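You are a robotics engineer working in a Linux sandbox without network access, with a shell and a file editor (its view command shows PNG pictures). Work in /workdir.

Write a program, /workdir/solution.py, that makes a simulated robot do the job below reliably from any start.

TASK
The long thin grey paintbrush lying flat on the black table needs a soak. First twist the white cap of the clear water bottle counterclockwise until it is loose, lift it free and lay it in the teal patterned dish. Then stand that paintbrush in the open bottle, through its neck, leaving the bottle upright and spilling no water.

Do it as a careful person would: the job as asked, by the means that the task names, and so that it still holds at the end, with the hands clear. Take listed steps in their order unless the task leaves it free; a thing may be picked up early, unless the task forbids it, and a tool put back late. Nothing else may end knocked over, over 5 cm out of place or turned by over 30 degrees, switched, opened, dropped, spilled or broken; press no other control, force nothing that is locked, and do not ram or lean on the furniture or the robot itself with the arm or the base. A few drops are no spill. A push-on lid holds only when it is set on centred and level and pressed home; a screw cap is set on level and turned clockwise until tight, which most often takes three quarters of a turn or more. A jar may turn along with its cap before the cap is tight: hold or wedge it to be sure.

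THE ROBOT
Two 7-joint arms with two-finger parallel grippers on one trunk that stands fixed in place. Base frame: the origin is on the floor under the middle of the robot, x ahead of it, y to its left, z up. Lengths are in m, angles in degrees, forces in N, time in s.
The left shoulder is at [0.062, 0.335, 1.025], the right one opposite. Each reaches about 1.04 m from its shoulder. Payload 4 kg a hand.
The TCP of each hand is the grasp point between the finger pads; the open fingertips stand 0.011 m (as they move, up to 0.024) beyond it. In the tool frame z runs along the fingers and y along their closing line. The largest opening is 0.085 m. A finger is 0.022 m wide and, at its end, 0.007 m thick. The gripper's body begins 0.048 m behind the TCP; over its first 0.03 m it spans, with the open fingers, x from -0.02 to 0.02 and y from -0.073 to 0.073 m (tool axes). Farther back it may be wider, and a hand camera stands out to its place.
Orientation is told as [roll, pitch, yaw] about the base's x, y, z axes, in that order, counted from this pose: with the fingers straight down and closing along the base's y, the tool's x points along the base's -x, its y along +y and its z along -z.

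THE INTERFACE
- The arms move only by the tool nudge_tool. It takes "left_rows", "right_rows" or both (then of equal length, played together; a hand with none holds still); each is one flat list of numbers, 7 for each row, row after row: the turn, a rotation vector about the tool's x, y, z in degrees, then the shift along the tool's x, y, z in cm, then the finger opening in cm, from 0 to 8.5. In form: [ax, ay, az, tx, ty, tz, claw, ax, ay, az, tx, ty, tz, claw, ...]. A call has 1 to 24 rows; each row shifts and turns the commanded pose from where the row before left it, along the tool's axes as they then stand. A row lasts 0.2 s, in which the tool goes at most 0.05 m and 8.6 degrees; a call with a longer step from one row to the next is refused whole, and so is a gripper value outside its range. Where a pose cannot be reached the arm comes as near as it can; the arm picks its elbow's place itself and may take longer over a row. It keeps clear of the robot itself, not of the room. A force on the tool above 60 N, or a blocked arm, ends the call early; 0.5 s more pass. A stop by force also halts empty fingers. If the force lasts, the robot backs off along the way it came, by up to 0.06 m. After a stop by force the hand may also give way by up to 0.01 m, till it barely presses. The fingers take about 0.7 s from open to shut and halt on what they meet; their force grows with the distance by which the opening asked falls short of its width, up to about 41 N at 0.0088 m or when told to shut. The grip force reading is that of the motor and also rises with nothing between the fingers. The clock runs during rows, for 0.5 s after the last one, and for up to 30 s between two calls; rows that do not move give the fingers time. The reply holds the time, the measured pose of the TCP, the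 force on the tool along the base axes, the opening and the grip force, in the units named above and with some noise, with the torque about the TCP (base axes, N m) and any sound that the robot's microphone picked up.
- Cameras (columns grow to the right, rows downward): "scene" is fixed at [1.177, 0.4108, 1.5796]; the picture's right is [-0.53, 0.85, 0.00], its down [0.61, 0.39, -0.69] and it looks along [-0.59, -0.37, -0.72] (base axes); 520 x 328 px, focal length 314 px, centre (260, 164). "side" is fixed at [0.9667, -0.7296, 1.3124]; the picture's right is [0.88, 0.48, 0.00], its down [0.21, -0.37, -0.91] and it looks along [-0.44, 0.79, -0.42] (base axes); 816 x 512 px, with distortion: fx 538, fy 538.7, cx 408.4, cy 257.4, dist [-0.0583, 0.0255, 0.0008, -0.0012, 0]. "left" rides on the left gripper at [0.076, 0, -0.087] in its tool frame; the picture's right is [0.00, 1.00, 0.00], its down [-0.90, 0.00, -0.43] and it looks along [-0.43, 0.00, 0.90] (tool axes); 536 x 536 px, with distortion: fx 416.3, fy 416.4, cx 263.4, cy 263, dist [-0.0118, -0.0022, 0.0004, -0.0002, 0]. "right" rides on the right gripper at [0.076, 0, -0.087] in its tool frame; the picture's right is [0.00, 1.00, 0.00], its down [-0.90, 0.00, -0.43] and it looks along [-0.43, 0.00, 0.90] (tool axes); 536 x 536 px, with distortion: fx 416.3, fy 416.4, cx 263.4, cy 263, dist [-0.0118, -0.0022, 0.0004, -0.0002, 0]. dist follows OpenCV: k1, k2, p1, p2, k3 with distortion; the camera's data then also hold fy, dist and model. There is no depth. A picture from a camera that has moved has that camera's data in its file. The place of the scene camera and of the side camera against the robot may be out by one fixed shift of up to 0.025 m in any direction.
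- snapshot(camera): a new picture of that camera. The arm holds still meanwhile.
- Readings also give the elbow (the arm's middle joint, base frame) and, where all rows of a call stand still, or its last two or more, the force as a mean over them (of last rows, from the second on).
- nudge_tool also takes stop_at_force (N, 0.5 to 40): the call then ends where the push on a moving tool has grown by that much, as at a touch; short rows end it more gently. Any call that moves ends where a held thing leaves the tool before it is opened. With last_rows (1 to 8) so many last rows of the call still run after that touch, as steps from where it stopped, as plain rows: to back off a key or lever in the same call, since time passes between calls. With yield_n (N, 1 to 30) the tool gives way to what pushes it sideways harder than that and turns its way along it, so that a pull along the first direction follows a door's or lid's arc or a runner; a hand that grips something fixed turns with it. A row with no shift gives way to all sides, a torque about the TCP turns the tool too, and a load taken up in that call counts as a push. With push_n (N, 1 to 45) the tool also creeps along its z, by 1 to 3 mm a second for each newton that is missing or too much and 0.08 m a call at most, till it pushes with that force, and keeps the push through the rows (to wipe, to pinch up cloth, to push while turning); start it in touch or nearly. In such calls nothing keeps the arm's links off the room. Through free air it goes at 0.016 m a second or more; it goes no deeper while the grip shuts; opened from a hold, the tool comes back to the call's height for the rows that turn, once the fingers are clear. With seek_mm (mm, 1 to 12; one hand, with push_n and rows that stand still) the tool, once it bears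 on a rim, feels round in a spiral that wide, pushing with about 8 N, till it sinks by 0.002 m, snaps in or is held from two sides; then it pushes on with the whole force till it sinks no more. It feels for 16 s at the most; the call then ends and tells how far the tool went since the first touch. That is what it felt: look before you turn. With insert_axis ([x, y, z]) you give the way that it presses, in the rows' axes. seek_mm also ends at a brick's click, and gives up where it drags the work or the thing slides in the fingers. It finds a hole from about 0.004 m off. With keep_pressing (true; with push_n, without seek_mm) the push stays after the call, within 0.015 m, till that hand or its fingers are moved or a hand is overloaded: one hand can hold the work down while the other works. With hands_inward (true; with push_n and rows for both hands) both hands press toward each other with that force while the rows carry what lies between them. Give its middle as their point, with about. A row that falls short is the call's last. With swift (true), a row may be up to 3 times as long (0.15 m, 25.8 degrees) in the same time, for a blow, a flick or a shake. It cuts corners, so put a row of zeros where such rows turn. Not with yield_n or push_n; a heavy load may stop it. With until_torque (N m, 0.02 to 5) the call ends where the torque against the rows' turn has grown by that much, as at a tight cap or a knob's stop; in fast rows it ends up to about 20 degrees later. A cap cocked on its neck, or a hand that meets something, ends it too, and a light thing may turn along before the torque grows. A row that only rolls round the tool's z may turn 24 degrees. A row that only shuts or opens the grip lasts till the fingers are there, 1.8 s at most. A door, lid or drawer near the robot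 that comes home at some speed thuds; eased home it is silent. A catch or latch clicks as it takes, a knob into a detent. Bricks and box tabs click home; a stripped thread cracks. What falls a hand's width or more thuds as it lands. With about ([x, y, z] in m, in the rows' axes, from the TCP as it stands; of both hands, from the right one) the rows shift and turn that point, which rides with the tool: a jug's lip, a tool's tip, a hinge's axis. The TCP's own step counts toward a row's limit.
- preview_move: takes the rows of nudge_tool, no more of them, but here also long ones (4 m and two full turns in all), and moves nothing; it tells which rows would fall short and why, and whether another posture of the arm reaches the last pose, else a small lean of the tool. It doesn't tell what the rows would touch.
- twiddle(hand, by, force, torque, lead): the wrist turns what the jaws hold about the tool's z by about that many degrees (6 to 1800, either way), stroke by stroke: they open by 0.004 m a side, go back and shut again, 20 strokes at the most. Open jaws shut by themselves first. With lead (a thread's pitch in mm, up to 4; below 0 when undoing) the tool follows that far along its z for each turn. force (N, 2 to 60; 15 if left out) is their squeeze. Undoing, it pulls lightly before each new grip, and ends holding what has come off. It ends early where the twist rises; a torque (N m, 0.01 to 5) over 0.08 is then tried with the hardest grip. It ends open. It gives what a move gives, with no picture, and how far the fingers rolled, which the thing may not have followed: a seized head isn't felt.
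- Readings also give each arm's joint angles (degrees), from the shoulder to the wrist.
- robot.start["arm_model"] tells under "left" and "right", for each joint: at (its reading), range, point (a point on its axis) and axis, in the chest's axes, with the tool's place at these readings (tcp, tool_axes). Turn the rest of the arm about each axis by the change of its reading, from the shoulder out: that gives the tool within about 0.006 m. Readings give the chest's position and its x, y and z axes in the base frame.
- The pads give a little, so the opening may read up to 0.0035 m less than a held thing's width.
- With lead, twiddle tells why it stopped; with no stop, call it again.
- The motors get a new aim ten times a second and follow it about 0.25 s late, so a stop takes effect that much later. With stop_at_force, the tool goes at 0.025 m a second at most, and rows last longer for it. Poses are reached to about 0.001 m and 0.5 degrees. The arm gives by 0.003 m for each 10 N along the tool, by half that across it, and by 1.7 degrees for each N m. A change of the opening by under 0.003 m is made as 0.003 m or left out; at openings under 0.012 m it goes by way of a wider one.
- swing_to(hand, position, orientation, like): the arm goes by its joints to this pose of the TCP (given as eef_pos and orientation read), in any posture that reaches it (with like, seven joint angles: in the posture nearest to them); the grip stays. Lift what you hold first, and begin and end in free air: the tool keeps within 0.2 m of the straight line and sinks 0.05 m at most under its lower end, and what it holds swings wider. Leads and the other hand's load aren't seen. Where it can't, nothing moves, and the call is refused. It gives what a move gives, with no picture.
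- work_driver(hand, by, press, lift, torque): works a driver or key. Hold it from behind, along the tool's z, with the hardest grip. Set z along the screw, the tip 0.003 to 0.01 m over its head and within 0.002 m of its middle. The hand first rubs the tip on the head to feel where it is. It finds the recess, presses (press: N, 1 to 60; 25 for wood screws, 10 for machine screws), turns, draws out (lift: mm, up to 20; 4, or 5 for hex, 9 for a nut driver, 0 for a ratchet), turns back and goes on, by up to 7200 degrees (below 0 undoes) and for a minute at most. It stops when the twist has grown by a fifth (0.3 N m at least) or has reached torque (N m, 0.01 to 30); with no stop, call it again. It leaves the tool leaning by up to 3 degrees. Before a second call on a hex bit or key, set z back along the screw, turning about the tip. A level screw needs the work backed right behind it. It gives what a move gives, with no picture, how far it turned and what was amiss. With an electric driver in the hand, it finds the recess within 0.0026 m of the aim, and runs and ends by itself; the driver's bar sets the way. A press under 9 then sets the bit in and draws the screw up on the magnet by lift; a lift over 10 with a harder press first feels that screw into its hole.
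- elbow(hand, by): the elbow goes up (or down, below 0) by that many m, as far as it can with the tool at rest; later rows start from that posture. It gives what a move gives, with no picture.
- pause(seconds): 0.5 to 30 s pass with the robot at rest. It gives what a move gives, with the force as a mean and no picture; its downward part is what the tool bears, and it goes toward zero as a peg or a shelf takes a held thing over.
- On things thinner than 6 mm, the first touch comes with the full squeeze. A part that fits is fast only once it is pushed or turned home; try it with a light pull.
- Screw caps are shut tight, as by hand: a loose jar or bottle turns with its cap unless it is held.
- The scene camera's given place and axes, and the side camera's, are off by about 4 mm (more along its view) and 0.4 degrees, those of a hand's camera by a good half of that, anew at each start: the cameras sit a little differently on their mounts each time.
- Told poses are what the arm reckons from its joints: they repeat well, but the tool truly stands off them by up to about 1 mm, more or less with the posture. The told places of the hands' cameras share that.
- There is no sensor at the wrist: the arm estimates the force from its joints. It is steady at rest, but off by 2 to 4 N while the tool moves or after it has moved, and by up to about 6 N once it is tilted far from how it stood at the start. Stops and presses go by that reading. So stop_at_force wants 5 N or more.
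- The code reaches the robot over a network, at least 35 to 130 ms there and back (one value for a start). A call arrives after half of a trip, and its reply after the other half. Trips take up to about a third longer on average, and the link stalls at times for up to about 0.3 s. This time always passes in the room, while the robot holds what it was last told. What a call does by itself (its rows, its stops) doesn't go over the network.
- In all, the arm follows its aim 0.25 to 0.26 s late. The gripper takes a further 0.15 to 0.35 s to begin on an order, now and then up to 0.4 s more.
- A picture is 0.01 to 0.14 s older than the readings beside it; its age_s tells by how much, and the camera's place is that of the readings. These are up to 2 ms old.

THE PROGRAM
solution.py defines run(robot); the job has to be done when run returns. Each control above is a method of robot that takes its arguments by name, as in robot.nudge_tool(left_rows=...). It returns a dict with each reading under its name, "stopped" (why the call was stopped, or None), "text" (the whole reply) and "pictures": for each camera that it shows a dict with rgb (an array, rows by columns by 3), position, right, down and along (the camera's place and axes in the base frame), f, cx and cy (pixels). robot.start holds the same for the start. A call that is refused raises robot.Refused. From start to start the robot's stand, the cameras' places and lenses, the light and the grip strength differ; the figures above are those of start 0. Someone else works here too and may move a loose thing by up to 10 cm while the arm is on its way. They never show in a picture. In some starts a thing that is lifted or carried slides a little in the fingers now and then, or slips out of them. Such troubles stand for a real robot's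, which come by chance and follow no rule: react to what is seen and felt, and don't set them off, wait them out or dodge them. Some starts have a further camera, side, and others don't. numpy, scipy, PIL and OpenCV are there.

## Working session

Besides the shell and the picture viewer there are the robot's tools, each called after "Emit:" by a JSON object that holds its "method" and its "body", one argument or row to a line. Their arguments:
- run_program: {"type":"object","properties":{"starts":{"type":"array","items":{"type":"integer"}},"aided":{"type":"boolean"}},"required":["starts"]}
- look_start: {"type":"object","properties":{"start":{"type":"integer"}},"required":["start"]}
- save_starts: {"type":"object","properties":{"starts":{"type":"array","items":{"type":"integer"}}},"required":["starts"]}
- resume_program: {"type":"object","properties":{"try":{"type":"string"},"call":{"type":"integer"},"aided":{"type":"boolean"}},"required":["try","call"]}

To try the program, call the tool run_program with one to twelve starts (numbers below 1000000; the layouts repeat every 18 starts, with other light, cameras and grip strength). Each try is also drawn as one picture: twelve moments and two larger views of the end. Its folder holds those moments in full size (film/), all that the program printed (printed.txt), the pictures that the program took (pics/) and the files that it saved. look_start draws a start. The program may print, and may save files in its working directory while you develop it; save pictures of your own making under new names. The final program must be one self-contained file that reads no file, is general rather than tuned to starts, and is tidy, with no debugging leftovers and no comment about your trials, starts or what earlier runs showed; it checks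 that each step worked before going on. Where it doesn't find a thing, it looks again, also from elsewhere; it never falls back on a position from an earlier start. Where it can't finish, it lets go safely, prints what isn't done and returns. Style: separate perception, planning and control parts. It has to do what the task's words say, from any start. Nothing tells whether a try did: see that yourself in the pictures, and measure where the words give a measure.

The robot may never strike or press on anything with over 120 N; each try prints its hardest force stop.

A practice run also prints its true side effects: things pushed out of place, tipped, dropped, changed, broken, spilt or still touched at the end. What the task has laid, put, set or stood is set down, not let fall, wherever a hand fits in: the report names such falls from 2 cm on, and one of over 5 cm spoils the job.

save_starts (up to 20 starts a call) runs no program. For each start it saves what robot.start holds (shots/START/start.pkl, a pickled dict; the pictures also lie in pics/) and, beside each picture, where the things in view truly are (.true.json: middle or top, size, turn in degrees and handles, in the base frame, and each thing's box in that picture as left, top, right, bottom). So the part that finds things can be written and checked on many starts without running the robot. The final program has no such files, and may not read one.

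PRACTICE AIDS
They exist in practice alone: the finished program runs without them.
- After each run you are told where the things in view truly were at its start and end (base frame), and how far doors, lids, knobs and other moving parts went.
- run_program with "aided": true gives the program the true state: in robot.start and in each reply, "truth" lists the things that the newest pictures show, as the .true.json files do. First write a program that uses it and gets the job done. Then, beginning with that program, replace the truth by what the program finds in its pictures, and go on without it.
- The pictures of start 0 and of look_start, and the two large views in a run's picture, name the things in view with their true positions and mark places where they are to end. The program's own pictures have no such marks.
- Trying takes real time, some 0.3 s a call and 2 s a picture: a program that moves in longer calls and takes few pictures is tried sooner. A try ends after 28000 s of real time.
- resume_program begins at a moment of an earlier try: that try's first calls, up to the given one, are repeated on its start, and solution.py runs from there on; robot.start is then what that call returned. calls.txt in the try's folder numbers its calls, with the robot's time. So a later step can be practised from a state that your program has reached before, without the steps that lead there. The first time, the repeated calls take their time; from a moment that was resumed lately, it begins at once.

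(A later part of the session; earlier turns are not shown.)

Emit:
{"method": "run_program", "body": {
  "starts": [4001,4002,4003,4004,4005,4006,4007,4008,4009,4010,4011,4012]
}}

```text
start 4001: the program ran to its end; ended at 358 s after 199 calls; force stops 0; side effects: none; picture: runs/038_start4001/film.png
truly, at the start (base frame, m): water bottle middle [0.72, -0.14, 0.832], turned -90.0 degrees; grey paintbrush middle [0.69, 0.32, 0.746], turned 0.0 degrees; bottle cap middle [0.72, -0.142, 0.934], turned -90.0 degrees
truly, at the end (base frame, m): water bottle middle [0.72, -0.142, 0.832], turned -91.0 degrees; grey paintbrush middle [0.72, -0.143, 0.844], turned 117.0 degrees; bottle cap middle [0.703, -0.366, 0.764], turned -121.0 degrees; patterned dish middle [0.702, -0.364, 0.75], turned 166.0 degrees
Trouble: what the left hand held has slipped out.
Trouble: what the left hand held has slipped out.
Trouble: what the left hand held has slipped out.
Done: the cap lies in the dish and the brush stands in the bottle.

start 4002: the program ran to its end; ended at 279 s after 150 calls; force stops 0; side effects: none; picture: runs/038_start4002/film.png
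truly, at the start (base frame, m): water bottle middle [0.77, -0.09, 0.832], turned -90.0 degrees; grey paintbrush middle [0.74, 0.37, 0.746], turned 0.0 degrees; bottle cap middle [0.77, -0.092, 0.934], turned -90.0 degrees
truly, at the end (base frame, m): water bottle middle [0.771, -0.092, 0.832], turned -89.0 degrees; grey paintbrush middle [0.773, -0.094, 0.844], turned 126.0 degrees; bottle cap middle [0.75, -0.318, 0.764], turned -117.0 degrees; patterned dish middle [0.752, -0.314, 0.75], turned 166.0 degrees
Trouble: what the left hand held has slipped out.
Done: the cap lies in the dish and the brush stands in the bottle.

start 4003: the program ran to its end; ended at 223 s after 114 calls; force stops 0; side effects: none; picture: runs/038_start4003/film.png
truly, at the start (base frame, m): water bottle middle [0.77, -0.14, 0.832], turned -90.0 degrees; grey paintbrush middle [0.74, 0.32, 0.746], turned 0.0 degrees; bottle cap middle [0.77, -0.142, 0.934], turned -90.0 degrees
truly, at the end (base frame, m): water bottle middle [0.769, -0.143, 0.832], turned -91.0 degrees; grey paintbrush middle [0.769, -0.145, 0.844], turned 35.0 degrees; bottle cap middle [0.752, -0.364, 0.764], turned -110.0 degrees; patterned dish middle [0.752, -0.364, 0.75], turned 166.0 degrees
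Done: the cap lies in the dish and the brush stands in the bottle.

start 4004: the program ran to its end; ended at 238 s after 124 calls; force stops 0; side effects: none; picture: runs/038_start4004/film.png
truly, at the start (base frame, m): water bottle middle [0.72, -0.14, 0.832], turned -90.0 degrees; grey paintbrush middle [0.69, 0.32, 0.746], turned 0.0 degrees; bottle cap middle [0.72, -0.142, 0.934], turned -90.0 degrees
truly, at the end (base frame, m): water bottle middle [0.72, -0.141, 0.832], turned -91.0 degrees; grey paintbrush middle [0.723, -0.144, 0.844], turned 119.0 degrees; bottle cap middle [0.703, -0.363, 0.764], turned -112.0 degrees; patterned dish middle [0.702, -0.364, 0.75], turned 166.0 degrees
Done: the cap lies in the dish and the brush stands in the bottle.

start 4005: the program ran to its end; ended at 334 s after 175 calls; force stops 0; side effects: none; picture: runs/038_start4005/film.png
truly, at the start (base frame, m): water bottle middle [0.77, -0.09, 0.832], turned -90.0 degrees; grey paintbrush middle [0.74, 0.37, 0.746], turned 0.0 degrees; bottle cap middle [0.77, -0.092, 0.934], turned -90.0 degrees
truly, at the end (base frame, m): water bottle middle [0.77, -0.091, 0.832], turned -89.0 degrees; grey paintbrush middle [0.773, -0.091, 0.844], turned -146.0 degrees; bottle cap middle [0.753, -0.319, 0.764], turned -112.0 degrees; patterned dish middle [0.752, -0.314, 0.75], turned 166.0 degrees
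Trouble: the left hand has not got the brush.
Trouble: what the left hand held has slipped out.
Done: the cap lies in the dish and the brush stands in the bottle.

start 4006: the program ran to its end; ended at 219 s after 114 calls; force stops 0; side effects: none; picture: runs/038_start4006/film.png
truly, at the start (base frame, m): water bottle middle [0.77, -0.14, 0.832], turned -90.0 degrees; grey paintbrush middle [0.74, 0.32, 0.746], turned 0.0 degrees
truly, at the end (base frame, m): water bottle middle [0.77, -0.141, 0.832], turned -90.0 degrees; grey paintbrush middle [0.772, -0.142, 0.844], turned 123.0 degrees; bottle cap middle [0.752, -0.363, 0.764], turned -109.0 degrees; patterned dish middle [0.752, -0.364, 0.75], turned 166.0 degrees
Done: the cap lies in the dish and the brush stands in the bottle.

start 4007: the program ran to its end; ended at 239 s after 118 calls; force stops 0; side effects: none; picture: runs/038_start4007/film.png
truly, at the start (base frame, m): water bottle middle [0.72, -0.14, 0.832], turned -90.0 degrees; grey paintbrush middle [0.69, 0.32, 0.746], turned 0.0 degrees; bottle cap middle [0.72, -0.142, 0.934], turned -90.0 degrees
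truly, at the end (base frame, m): water bottle middle [0.721, -0.141, 0.832], turned -91.0 degrees; grey paintbrush middle [0.722, -0.143, 0.844], turned 121.0 degrees; bottle cap middle [0.699, -0.365, 0.764], turned -124.0 degrees; patterned dish middle [0.702, -0.364, 0.75], turned 166.0 degrees
Done: the cap lies in the dish and the brush stands in the bottle.

start 4008: the program ran to its end; ended at 244 s after 125 calls; force stops 0; side effects: none; picture: runs/038_start4008/film.png
truly, at the start (base frame, m): water bottle middle [0.77, -0.09, 0.832], turned -90.0 degrees; grey paintbrush middle [0.74, 0.37, 0.746], turned 0.0 degrees
truly, at the end (base frame, m): water bottle middle [0.77, -0.092, 0.832], turned -90.0 degrees; grey paintbrush middle [0.771, -0.096, 0.844], turned 127.0 degrees; bottle cap middle [0.753, -0.321, 0.764], turned -116.0 degrees; patterned dish middle [0.752, -0.314, 0.75], turned 166.0 degrees
Done: the cap lies in the dish and the brush stands in the bottle.

start 4009: the program ran to its end; ended at 236 s after 114 calls; force stops 0; side effects: none; picture: runs/038_start4009/film.png
truly, at the start (base frame, m): water bottle middle [0.77, -0.14, 0.832], turned -90.0 degrees; grey paintbrush middle [0.74, 0.32, 0.746], turned 0.0 degrees; bottle cap middle [0.77, -0.142, 0.934], turned -90.0 degrees
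truly, at the end (base frame, m): water bottle middle [0.77, -0.142, 0.832], turned -91.0 degrees; grey paintbrush middle [0.769, -0.142, 0.844], turned 113.0 degrees; bottle cap middle [0.756, -0.369, 0.764], turned -111.0 degrees; patterned dish middle [0.753, -0.364, 0.75], turned 166.0 degrees
Done: the cap lies in the dish and the brush stands in the bottle.

start 4010: the program ran to its end; ended at 212 s after 111 calls; force stops 0; side effects: none; picture: runs/038_start4010/film.png
truly, at the start (base frame, m): water bottle middle [0.72, -0.14, 0.832], turned -90.0 degrees; grey paintbrush middle [0.69, 0.32, 0.746], turned 0.0 degrees; bottle cap middle [0.72, -0.142, 0.934], turned -90.0 degrees
truly, at the end (base frame, m): water bottle middle [0.721, -0.14, 0.832], turned -91.0 degrees; grey paintbrush middle [0.72, -0.141, 0.844], turned 39.0 degrees; bottle cap middle [0.699, -0.364, 0.764], turned -130.0 degrees; patterned dish middle [0.703, -0.364, 0.75], turned 166.0 degrees
Done: the cap lies in the dish and the brush stands in the bottle.

start 4011: the program ran to its end; ended at 224 s after 114 calls; force stops 0; side effects: none; picture: runs/038_start4011/film.png
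truly, at the start (base frame, m): water bottle middle [0.77, -0.14, 0.832], turned -90.0 degrees; grey paintbrush middle [0.74, 0.32, 0.746], turned 0.0 degrees
truly, at the end (base frame, m): water bottle middle [0.769, -0.141, 0.832], turned -90.0 degrees; grey paintbrush middle [0.767, -0.143, 0.844], turned -135.0 degrees; bottle cap middle [0.756, -0.369, 0.764], turned -110.0 degrees; patterned dish middle [0.752, -0.364, 0.75], turned 166.0 degrees
Done: the cap lies in the dish and the brush stands in the bottle.

start 4012: the program ran to its end; ended at 222 s after 112 calls; force stops 0; side effects: none; picture: runs/038_start4012/film.png
truly, at the start (base frame, m): water bottle middle [0.72, -0.14, 0.832], turned -90.0 degrees; grey paintbrush middle [0.69, 0.32, 0.746], turned 0.0 degrees; bottle cap middle [0.72, -0.142, 0.934], turned -90.0 degrees
truly, at the end (base frame, m): water bottle middle [0.721, -0.141, 0.832], turned -91.0 degrees; grey paintbrush middle [0.724, -0.143, 0.844], turned 121.0 degrees; bottle cap middle [0.702, -0.365, 0.764], turned -119.0 degrees; patterned dish middle [0.702, -0.364, 0.75], turned 166.0 degrees
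Done: the cap lies in the dish and the brush stands in the bottle.
```

View /workdir/runs/038_start4001/film.png

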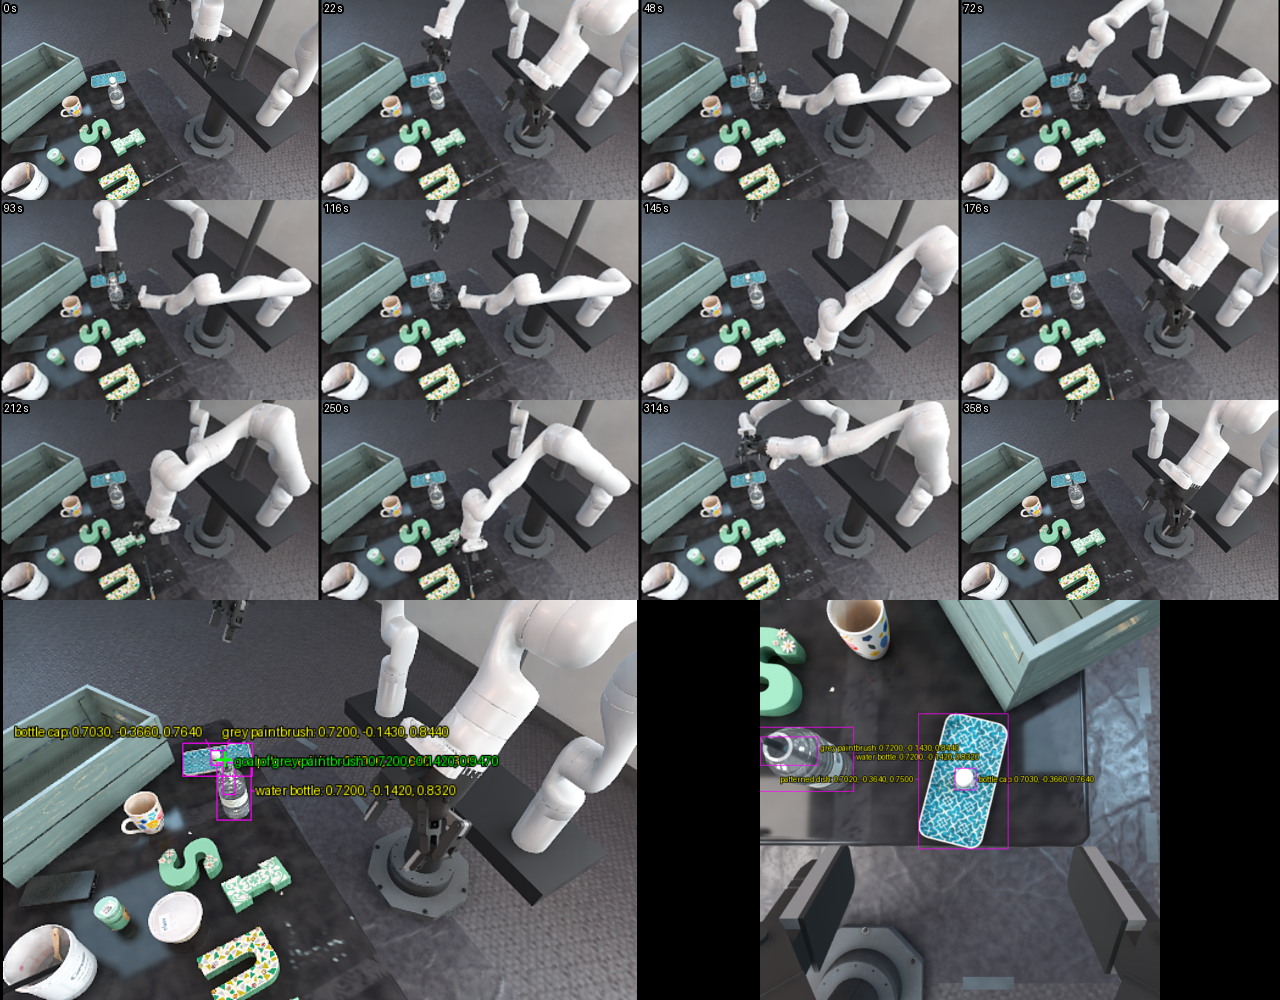

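View /workdir/runs/038_start4005/film.png

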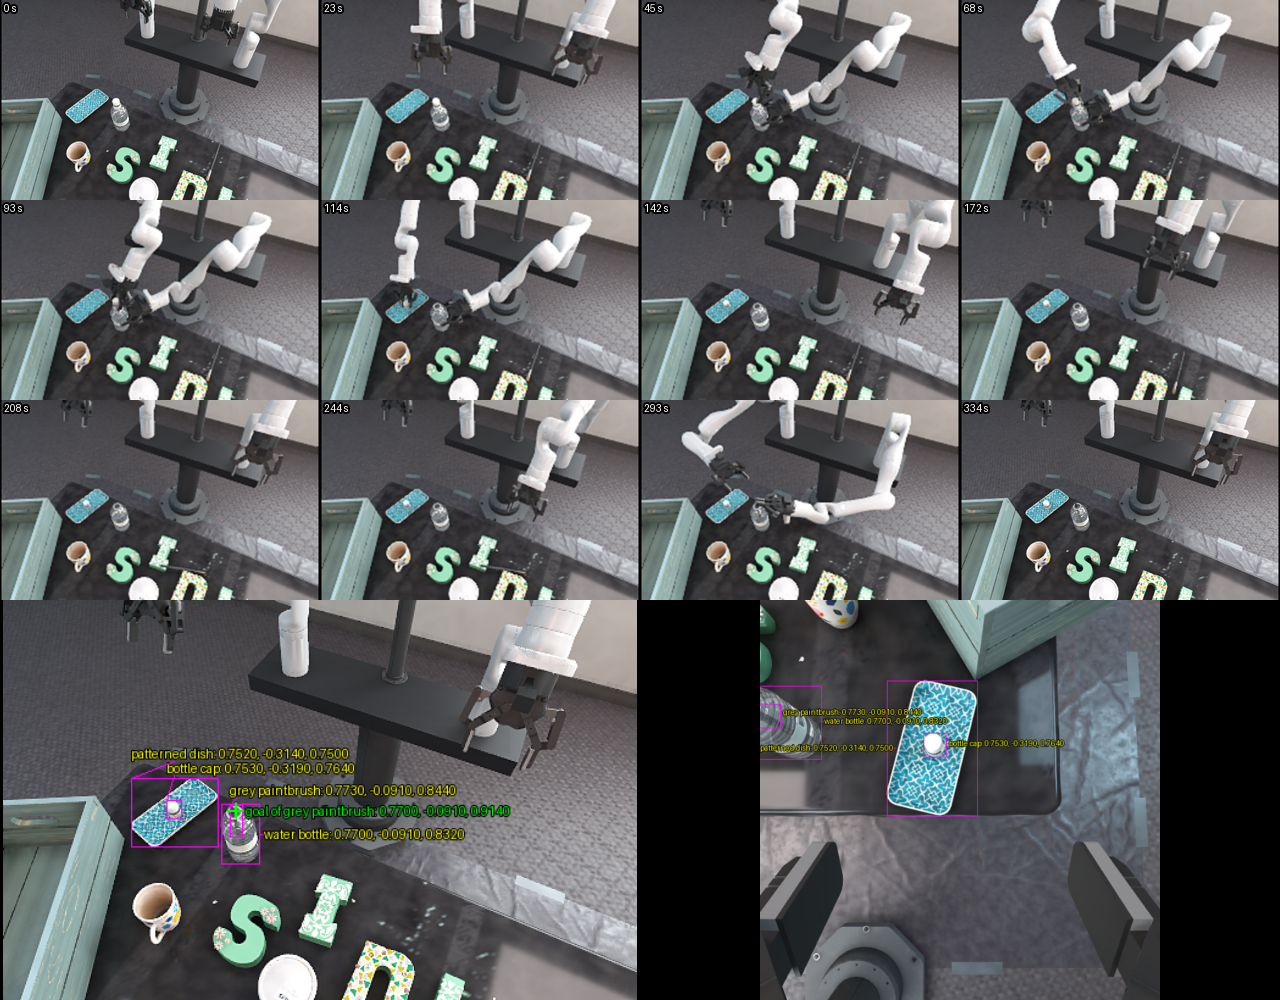

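```bash
cd /workdir; md5sum solution.py; ls runs/038_start4005; for s in 4001 4002 4005; do echo $s; cat runs/038_start$s/printed.txt; done; head -c 1500 runs/038_start4005/calls.txt
```

```text
9ff537ff7c55f0e133bb2653839e6943  solution.py
calls.txt
film
film.png
pics
printed.txt
solution.py
4001
Trouble: what the left hand held has slipped out.
Trouble: what the left hand held has slipped out.
Trouble: what the left hand held has slipped out.
Done: the cap lies in the dish and the brush stands in the bottle.
4002
Trouble: what the left hand held has slipped out.
Done: the cap lies in the dish and the brush stands in the bottle.
4005
Trouble: the left hand has not got the brush.
Trouble: what the left hand held has slipped out.
Done: the cap lies in the dish and the brush stands in the bottle.
1 0.1 s snapshot
2 8.4 s swing_to
3 8.4 s snapshot
4 8.7 s snapshot
5 16.6 s swing_to
6 16.7 s snapshot
7 19.2 s nudge_tool
8 19.3 s snapshot
9 21.3 s nudge_tool
10 21.3 s snapshot
11 23.3 s nudge_tool
12 23.4 s snapshot
13 25.2 s nudge_tool
14 25.2 s snapshot
15 26.9 s nudge_tool
16 26.9 s snapshot
17 32.1 s swing_to
18 33.9 s nudge_tool
19 36.2 s nudge_tool
20 36.3 s snapshot
21 38.0 s nudge_tool
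22 38.0 s snapshot
23 40.4 s nudge_tool
24 40.4 s snapshot
25 42.4 s nudge_tool
26 42.4 s snapshot
27 44.8 s nudge_tool
28 46.7 s nudge_tool
29 47.9 s nudge_tool
30 49.8 s nudge_tool
31 53.5 s nudge_tool
32 55.2 s nudge_tool
33 57.0 s nudge_tool
34 58.1 s nudge_tool
35 62.1 s nudge_tool
36 62.8 s nudge_tool
37 64.2 s nudge_tool
38 68.1 s nudge_tool
39 69.9 s nudge_tool
40 71.6 s nudge_tool
41 72.8 s nudge_tool
42 77.5 s nudge_tool
43 79.0 s nudge_tool
44 80.3 s nudge_tool
45 84.1 s nudge_tool
46 85.8 s nudge_tool
47 87.6 s nudge_tool
48 88.7 s nudge_tool
49 92.7 s nudge_tool
50 93.4 s nudge_tool
51 94.9 s nudge_tool
52 98.7 s nudge_tool
53 100.4 s nudge_tool
54 102.2 s nudge_tool
55 103.5 s nudge_tool
56 107.2 s nudge_tool
57 109.0 s nudge_tool
58 109.0 s snapshot
59 110.8 s nudge_tool
60 110.9 s snapshot
61 113.9 s nudge_tool
62 115.2 s nudge_tool
63 118.4 s nudge_tool
64 119.8 s nudge_tool
65 120.7 s nudge_tool
66 120.8 s snapshot
67 121.7 s nudge_tool
68 123.3 s nudge_tool
69 124.4 s nudge_tool
70 126.2 s nudge_tool
71 127.7 s nudge_tool
72 128.5 s nudge_tool
73 131.7 s nudge_to
```

```bash
cd /workdir/runs/038_start4005; sed -n 72,125p calls.txt | tr '\n' ';'; echo; ls pics | grep png | tr '\n' ' '
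```

```text
72 128.5 s nudge_tool;73 131.7 s nudge_tool;74 134.6 s nudge_tool;75 134.7 s snapshot;76 137.6 s nudge_tool;77 139.2 s nudge_tool;78 139.2 s snapshot;79 142.3 s nudge_tool;80 142.3 s snapshot;81 143.6 s nudge_tool;82 143.6 s snapshot;83 145.5 s nudge_tool;84 147.2 s nudge_tool;85 149.6 s nudge_tool;86 149.6 s snapshot;87 154.0 s nudge_tool;88 154.8 s nudge_tool;89 155.9 s nudge_tool;90 157.2 s nudge_tool;91 158.0 s nudge_tool;92 161.1 s nudge_tool;93 162.8 s nudge_tool;94 164.4 s nudge_tool;95 167.3 s nudge_tool;96 167.3 s snapshot;97 170.3 s nudge_tool;98 171.9 s nudge_tool;99 171.9 s snapshot;100 175.1 s nudge_tool;101 175.1 s snapshot;102 176.3 s nudge_tool;103 176.4 s snapshot;104 178.4 s nudge_tool;105 180.0 s nudge_tool;106 182.3 s nudge_tool;107 182.4 s snapshot;108 186.8 s nudge_tool;109 187.6 s nudge_tool;110 188.8 s nudge_tool;111 194.1 s nudge_tool;112 197.9 s nudge_tool;113 199.4 s nudge_tool;114 200.8 s nudge_tool;115 202.1 s nudge_tool;116 207.6 s nudge_tool;117 210.8 s nudge_tool;118 210.8 s snapshot;119 212.1 s nudge_tool;120 212.1 s snapshot;121 215.6 s nudge_tool;122 215.7 s snapshot;123 218.7 s nudge_tool;124 220.2 s nudge_tool;125 220.3 s snapshot;
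000_left.png 000_right.png 000_scene.png 000_side.png 001_left.png 004_left.png 005_right.png 008_right.png 010_right.png 012_right.png 015_right.png 017_right.png 019_right.png 024_right.png 027_right.png 029_right.png 031_right.png 072_right.png 074_right.png 082_right.png 093_right.png 096_left.png 099_left.png 101_left.png 105_left.png 117_right.png 121_left.png 123_left.png 125_left.png 130_left.png 143_right.png 145_right.png 147_right.png 151_left.png 153_left.png 155_left.png 160_left.png 164_left.png 167_left.png 169_left.png 173_left.png 185_right.png 187_right.png 190_right.png 205_right.png 
```

```bash
cd /workdir/runs/038_start4005/pics; python3 - <<'E'
import cv2,numpy as np
fs=['099_left','101_left','105_left','123_left','125_left','130_left']
im=[cv2.imread(f+'.png') for f in fs]
for i,f in zip(im,fs): cv2.putText(i,f,(5,20),0,0.7,(0,255,255),2)
cv2.imwrite('/tmp/m.png',np.vstack([np.hstack(im[:3]),np.hstack(im[3:])]))
E
```

```text
(no output)
```

View /tmp/m.png

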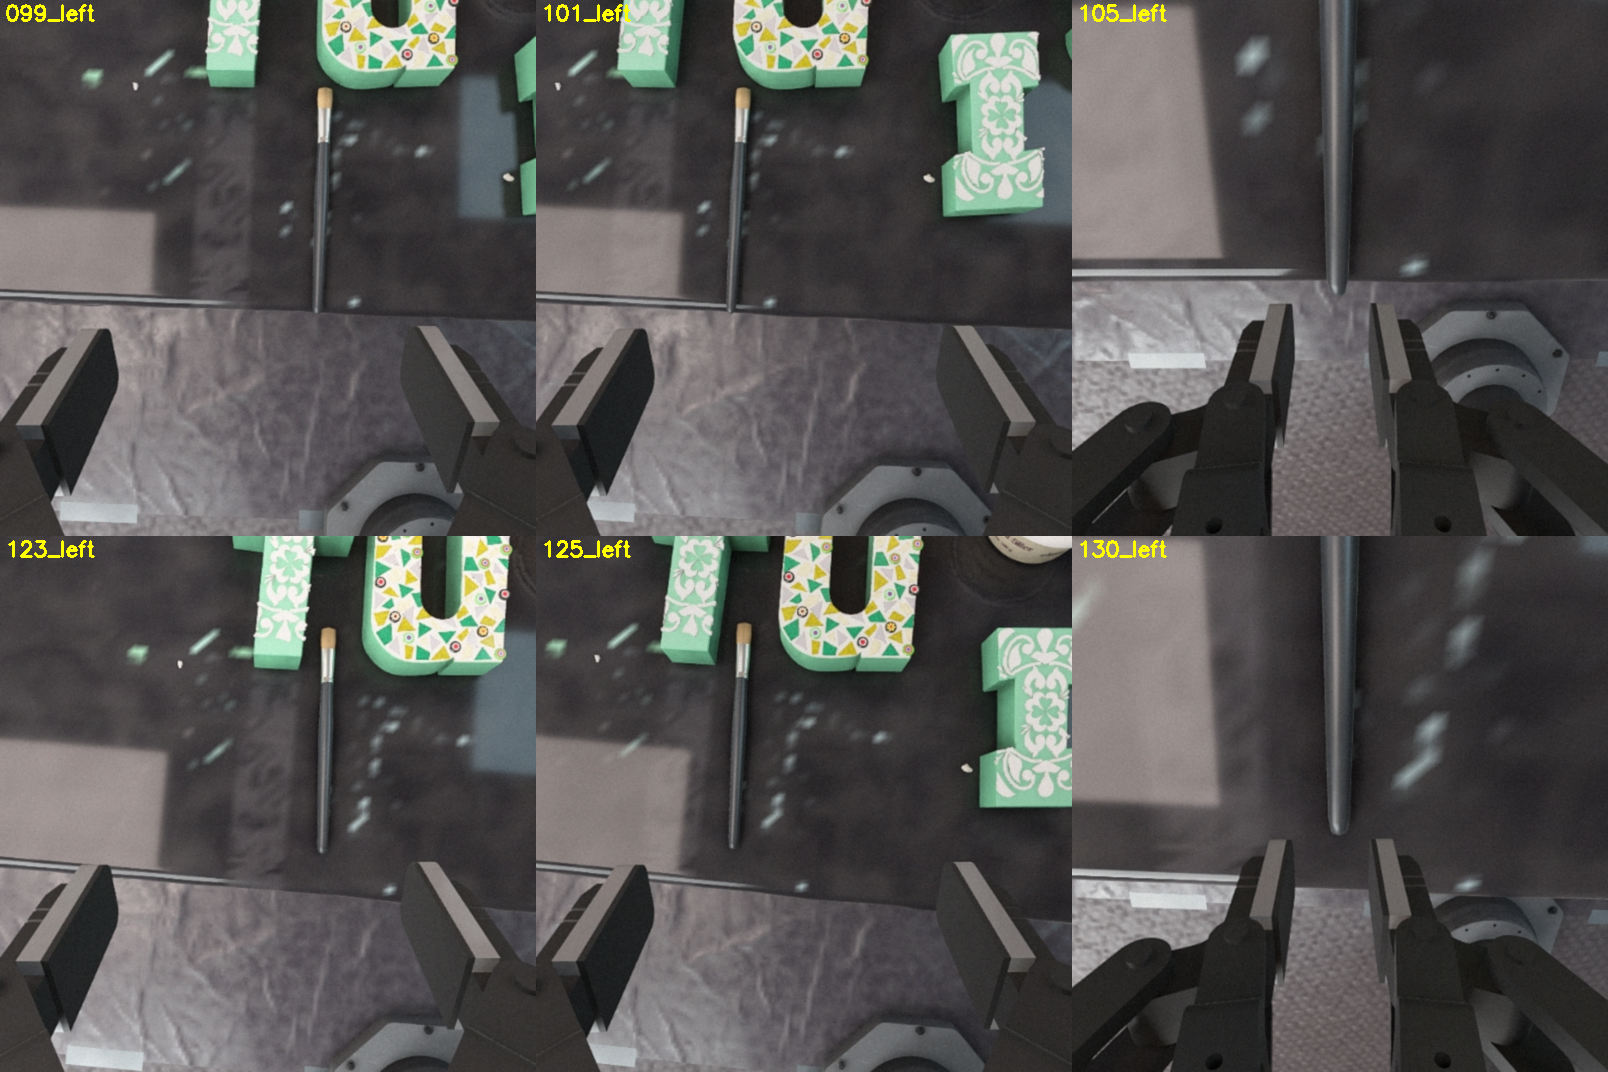

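```bash
cd /workdir/runs; ls -d *start13 *start13_* 2>/dev/null; d=$(ls -d *start13 | tail -1); echo $d; cat $d/printed.txt | sort | uniq -c; ls $d | head -30; ls $d/pics | grep png | head -30 | tr '\n' ' '
```

```text
013_start13
013_start13
      1 Not done: take the cap off and lay it in the dish; stand the brush in the bottle.
      7 Trouble: the bottle is not to be found.
calls.txt
d_001.pkl
d_002.pkl
d_003.pkl
d_004.pkl
d_005.pkl
d_006.pkl
d_007.pkl
d_008.pkl
d_009.pkl
d_010.pkl
d_011.pkl
d_012.pkl
d_013.pkl
d_014.pkl
d_015.pkl
d_016.pkl
d_017.pkl
d_018.pkl
d_019.pkl
d_020.pkl
d_021.pkl
d_022.pkl
d_023.pkl
d_024.pkl
d_025.pkl
d_026.pkl
d_027.pkl
d_028.pkl
d_029.pkl
000_left.png 000_right.png 000_scene.png 000_side.png 001_left.png 004_left.png 005_right.png 008_right.png 010_right.png 012_right.png 015_right.png 017_right.png 019_right.png 022_right.png 024_right.png 026_right.png 029_right.png 031_right.png 033_right.png 036_right.png 038_right.png 040_right.png 047_right.png 049_right.png 051_right.png 054_right.png 056_right.png 059_right.png 061_right.png 063_right.png 
```

```bash
cd /workdir/runs/013_start13/pics; python3 - <<'E'
import cv2,numpy as np
fs=['008_right','010_right','012_right','015_right','017_right','004_left']
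im=[cv2.imread(f+'.png') for f in fs]
for i,f in zip(im,fs): cv2.putText(i,f,(5,20),0,0.7,(0,0,255),2)
cv2.imwrite('/tmp/m.png',np.vstack([np.hstack(im[:3]),np.hstack(im[3:])]))
E
```

```text
(no output)
```

View /tmp/m.png

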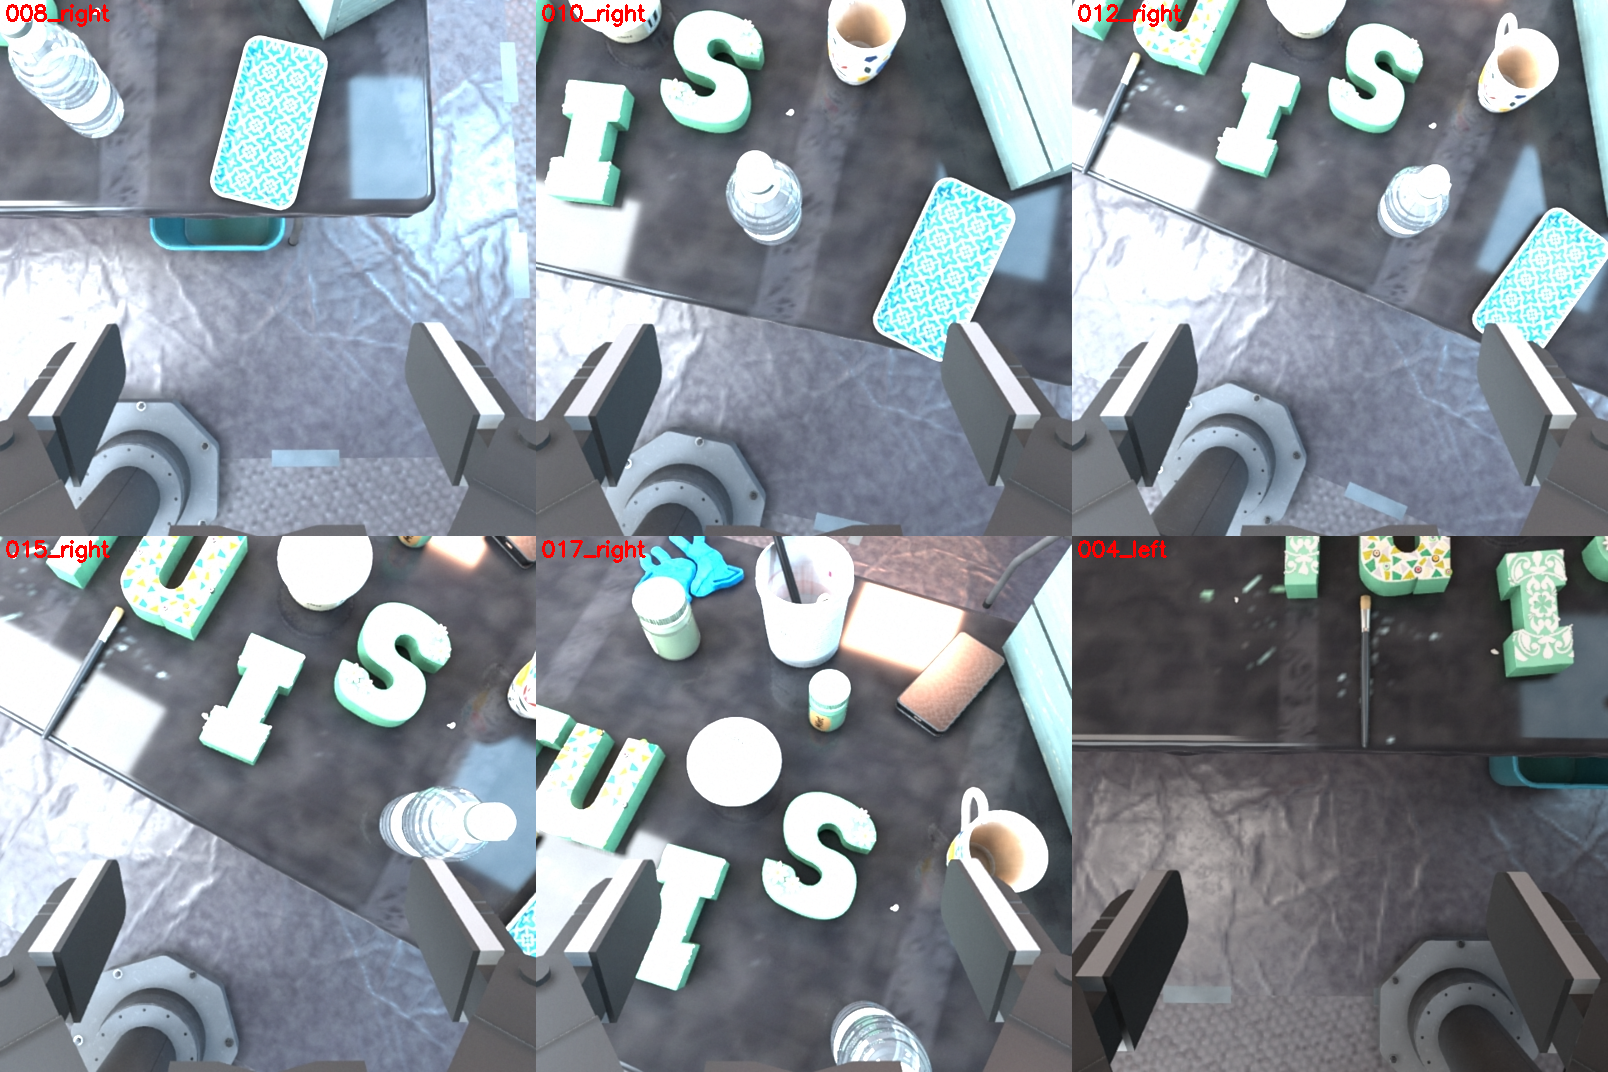

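Emit:
{"method": "run_program", "body": {
  "starts": [5213,5214,5215,5216,5217,5218,5219,5220,5221,5222,5223,5224]
}}

```text
start 5213: the program ran to its end; ended at 211 s after 111 calls; force stops 0; side effects: none; picture: runs/039_start5213/film.png
truly, at the start (base frame, m): water bottle middle [0.72, -0.14, 0.832], turned -90.0 degrees; grey paintbrush middle [0.69, 0.32, 0.746], turned 0.0 degrees
truly, at the end (base frame, m): water bottle middle [0.72, -0.141, 0.832], turned -91.0 degrees; grey paintbrush middle [0.722, -0.143, 0.844], turned 120.0 degrees; bottle cap middle [0.696, -0.36, 0.764], turned -110.0 degrees; patterned dish middle [0.702, -0.364, 0.75], turned 166.0 degrees
Done: the cap lies in the dish and the brush stands in the bottle.

start 5214: the program ran to its end; ended at 235 s after 114 calls; force stops 0; side effects: none; picture: runs/039_start5214/film.png
truly, at the start (base frame, m): water bottle middle [0.77, -0.09, 0.832], turned -90.0 degrees; grey paintbrush middle [0.74, 0.37, 0.746], turned 0.0 degrees; bottle cap middle [0.77, -0.092, 0.934], turned -90.0 degrees
truly, at the end (base frame, m): water bottle middle [0.77, -0.092, 0.832], turned -89.0 degrees; grey paintbrush middle [0.771, -0.094, 0.844], turned 127.0 degrees; bottle cap middle [0.747, -0.317, 0.764], turned -118.0 degrees; patterned dish middle [0.752, -0.314, 0.75], turned 166.0 degrees
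Done: the cap lies in the dish and the brush stands in the bottle.

start 5215: the program ran to its end; ended at 242 s after 127 calls; force stops 0; side effects: none; picture: runs/039_start5215/film.png
truly, at the start (base frame, m): water bottle middle [0.77, -0.14, 0.832], turned -90.0 degrees; grey paintbrush middle [0.74, 0.32, 0.746], turned 0.0 degrees
truly, at the end (base frame, m): water bottle middle [0.771, -0.14, 0.832], turned -90.0 degrees; grey paintbrush middle [0.773, -0.141, 0.844], turned -42.0 degrees; bottle cap middle [0.757, -0.361, 0.764], turned -107.0 degrees; patterned dish middle [0.752, -0.364, 0.75], turned 166.0 degrees
Done: the cap lies in the dish and the brush stands in the bottle.

start 5216: the program ran to its end; ended at 221 s after 112 calls; force stops 0; side effects: none; picture: runs/039_start5216/film.png
truly, at the start (base frame, m): water bottle middle [0.72, -0.14, 0.832], turned -90.0 degrees; grey paintbrush middle [0.69, 0.32, 0.746], turned 0.0 degrees; bottle cap middle [0.72, -0.142, 0.934], turned -90.0 degrees
truly, at the end (base frame, m): water bottle middle [0.72, -0.141, 0.832], turned -91.0 degrees; grey paintbrush middle [0.721, -0.144, 0.844], turned 121.0 degrees; bottle cap middle [0.705, -0.366, 0.764], turned -112.0 degrees; patterned dish middle [0.702, -0.364, 0.75], turned 166.0 degrees
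Done: the cap lies in the dish and the brush stands in the bottle.

start 5217: the program ran to its end; ended at 268 s after 138 calls; force stops 0; side effects: none; picture: runs/039_start5217/film.png
truly, at the start (base frame, m): water bottle middle [0.77, -0.14, 0.832], turned -90.0 degrees; grey paintbrush middle [0.74, 0.32, 0.746], turned 0.0 degrees
truly, at the end (base frame, m): water bottle middle [0.769, -0.142, 0.832], turned -91.0 degrees; grey paintbrush middle [0.77, -0.142, 0.844], turned -48.0 degrees; bottle cap middle [0.754, -0.365, 0.764], turned -114.0 degrees; patterned dish middle [0.752, -0.364, 0.75], turned 166.0 degrees
Trouble: what the left hand held has slipped out.
Done: the cap lies in the dish and the brush stands in the bottle.

start 5218: the program ran to its end; ended at 221 s after 112 calls; force stops 0; side effects: none; picture: runs/039_start5218/film.png
truly, at the start (base frame, m): water bottle middle [0.72, -0.14, 0.832], turned -90.0 degrees; grey paintbrush middle [0.69, 0.32, 0.746], turned 0.0 degrees; bottle cap middle [0.72, -0.142, 0.934], turned -90.0 degrees
truly, at the end (base frame, m): water bottle middle [0.721, -0.141, 0.832], turned -91.0 degrees; grey paintbrush middle [0.723, -0.143, 0.844], turned 120.0 degrees; bottle cap middle [0.7, -0.363, 0.764], turned -117.0 degrees; patterned dish middle [0.702, -0.364, 0.75], turned 166.0 degrees
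Done: the cap lies in the dish and the brush stands in the bottle.

start 5219: the program ran to its end; ended at 255 s after 133 calls; force stops 0; side effects: none; picture: runs/039_start5219/film.png
truly, at the start (base frame, m): water bottle middle [0.72, -0.14, 0.832], turned -90.0 degrees; grey paintbrush middle [0.69, 0.32, 0.746], turned 0.0 degrees; bottle cap middle [0.72, -0.142, 0.934], turned -90.0 degrees
truly, at the end (base frame, m): water bottle middle [0.721, -0.14, 0.832], turned -92.0 degrees; grey paintbrush middle [0.722, -0.143, 0.844], turned 123.0 degrees; bottle cap middle [0.703, -0.363, 0.764], turned -110.0 degrees; patterned dish middle [0.702, -0.364, 0.75], turned 166.0 degrees
Trouble: the left hand has not got the brush.
Done: the cap lies in the dish and the brush stands in the bottle.

start 5220: the program ran to its end; ended at 228 s after 114 calls; force stops 0; side effects: none; picture: runs/039_start5220/film.png
truly, at the start (base frame, m): water bottle middle [0.77, -0.09, 0.832], turned -90.0 degrees; grey paintbrush middle [0.74, 0.37, 0.746], turned 0.0 degrees
truly, at the end (base frame, m): water bottle middle [0.771, -0.091, 0.832], turned -89.0 degrees; grey paintbrush middle [0.772, -0.092, 0.844], turned 59.0 degrees; bottle cap middle [0.752, -0.314, 0.764], turned -110.0 degrees; patterned dish middle [0.752, -0.314, 0.75], turned 166.0 degrees
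Done: the cap lies in the dish and the brush stands in the bottle.

start 5221: the program ran to its end; ended at 262 s after 133 calls; force stops 0; side effects: none; picture: runs/039_start5221/film.png
truly, at the start (base frame, m): water bottle middle [0.77, -0.14, 0.832], turned -90.0 degrees; grey paintbrush middle [0.74, 0.32, 0.746], turned 0.0 degrees; bottle cap middle [0.77, -0.142, 0.934], turned -90.0 degrees
truly, at the end (base frame, m): water bottle middle [0.771, -0.139, 0.832], turned -90.0 degrees; grey paintbrush middle [0.772, -0.142, 0.844], turned 123.0 degrees; bottle cap middle [0.759, -0.366, 0.764], turned -109.0 degrees; patterned dish middle [0.752, -0.364, 0.75], turned 166.0 degrees
Trouble: the left hand has not got the brush.
Done: the cap lies in the dish and the brush stands in the bottle.

start 5222: the program ran to its end; ended at 528 s after 275 calls; force stops 0; side effects: none; picture: runs/039_start5222/film.png
truly, at the start (base frame, m): water bottle middle [0.72, -0.14, 0.832], turned -90.0 degrees; grey paintbrush middle [0.69, 0.32, 0.746], turned 0.0 degrees; bottle cap middle [0.72, -0.142, 0.934], turned -90.0 degrees
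truly, at the end (base frame, m): water bottle middle [0.721, -0.141, 0.832], turned -90.0 degrees; grey paintbrush middle [0.721, -0.142, 0.844], turned 54.0 degrees; bottle cap middle [0.698, -0.362, 0.764], turned -117.0 degrees; patterned dish middle [0.702, -0.364, 0.75], turned 166.0 degrees
truly, parts that move: phone cover turns from 0 (shut) to 175 (open) degrees: -0 at the start, -0 to -0 on the way, -0 at the end
Trouble: the left hand has not got the brush.
Trouble: what the left hand held has slipped out.
Trouble: what the left hand held has slipped out.
Trouble: what the left hand held has slipped out.
Done: the cap lies in the dish and the brush stands in the bottle.

start 5223: the program ran to its end; ended at 224 s after 114 calls; force stops 0; side effects: none; picture: runs/039_start5223/film.png
truly, at the start (base frame, m): water bottle middle [0.77, -0.09, 0.832], turned -90.0 degrees; grey paintbrush middle [0.74, 0.37, 0.746], turned 0.0 degrees
truly, at the end (base frame, m): water bottle middle [0.77, -0.091, 0.832], turned -89.0 degrees; grey paintbrush middle [0.772, -0.093, 0.844], turned 124.0 degrees; bottle cap middle [0.749, -0.318, 0.764], turned -121.0 degrees; patterned dish middle [0.753, -0.314, 0.75], turned 166.0 degrees
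Done: the cap lies in the dish and the brush stands in the bottle.

start 5224: the program ran to its end; ended at 235 s after 114 calls; force stops 0; side effects: none; picture: runs/039_start5224/film.png
truly, at the start (base frame, m): water bottle middle [0.77, -0.14, 0.832], turned -90.0 degrees; grey paintbrush middle [0.74, 0.32, 0.746], turned 0.0 degrees
truly, at the end (base frame, m): water bottle middle [0.771, -0.141, 0.832], turned -90.0 degrees; grey paintbrush middle [0.775, -0.142, 0.844], turned 120.0 degrees; bottle cap middle [0.759, -0.363, 0.764], turned -112.0 degrees; patterned dish middle [0.752, -0.364, 0.75], turned 166.0 degrees
Done: the cap lies in the dish and the brush stands in the bottle.
```

```bash
cd /workdir/runs; for r in 008 013 020 032 033 034 035 036 038 039; do echo $r $(ls -d ${r}_start* | wc -l) tries, missed: $(grep -l "has not got the brush" ${r}_start*/printed.txt | wc -l) slipped: $(grep -l "slipped out" ${r}_start*/printed.txt | wc -l); done
for s in 5219 5221 5222; do ls 039_start$s/pics | grep left.png | tr '\n' ' '; echo; done
```

```text
008 12 tries, missed: 0 slipped: 5
013 12 tries, missed: 0 slipped: 1
020 6 tries, missed: 0 slipped: 0
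032 12 tries, missed: 1 slipped: 0
033 4 tries, missed: 0 slipped: 1
034 12 tries, missed: 0 slipped: 4
035 12 tries, missed: 2 slipped: 8
036 12 tries, missed: 2 slipped: 4
038 12 tries, missed: 1 slipped: 3
039 12 tries, missed: 3 slipped: 2
000_left.png 001_left.png 004_left.png 095_left.png 098_left.png 100_left.png 105_left.png 120_left.png 122_left.png 124_left.png 129_left.png 
000_left.png 001_left.png 004_left.png 095_left.png 097_left.png 099_left.png 104_left.png 119_left.png 122_left.png 124_left.png 129_left.png 
000_left.png 001_left.png 004_left.png 094_left.png 097_left.png 099_left.png 103_left.png 108_left.png 111_left.png 113_left.png 117_left.png 133_left.png 135_left.png 137_left.png 142_left.png 165_left.png 168_left.png 170_left.png 190_left.png 192_left.png 194_left.png 200_left.png 205_left.png 207_left.png 209_left.png 215_left.png 235_left.png 237_left.png 239_left.png 243_left.png 248_left.png 250_left.png 252_left.png 256_left.png 278_left.png 280_left.png 282_left.png 298_left.png 300_left.png 303_left.png 
```

```bash
cd /workdir/runs; python3 - <<'E'
import cv2,numpy as np
rows=[]
for s,fs in (('5219',(100,105,124,129)),('5221',(99,104,124,129)),('5222',(113,117,137,142))):
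    im=[cv2.resize(cv2.imread(f'039_start{s}/pics/%03d_left.png'%f),(420,420),interpolation=cv2.INTER_AREA) for f in fs]
    for i,f in zip(im,fs): cv2.putText(i,f'{s} {f}',(5,20),0,0.7,(0,255,255),2)
    rows.append(np.hstack(im))
cv2.imwrite('/tmp/m.png',np.vstack(rows))
E
```

```text
(no output)
```

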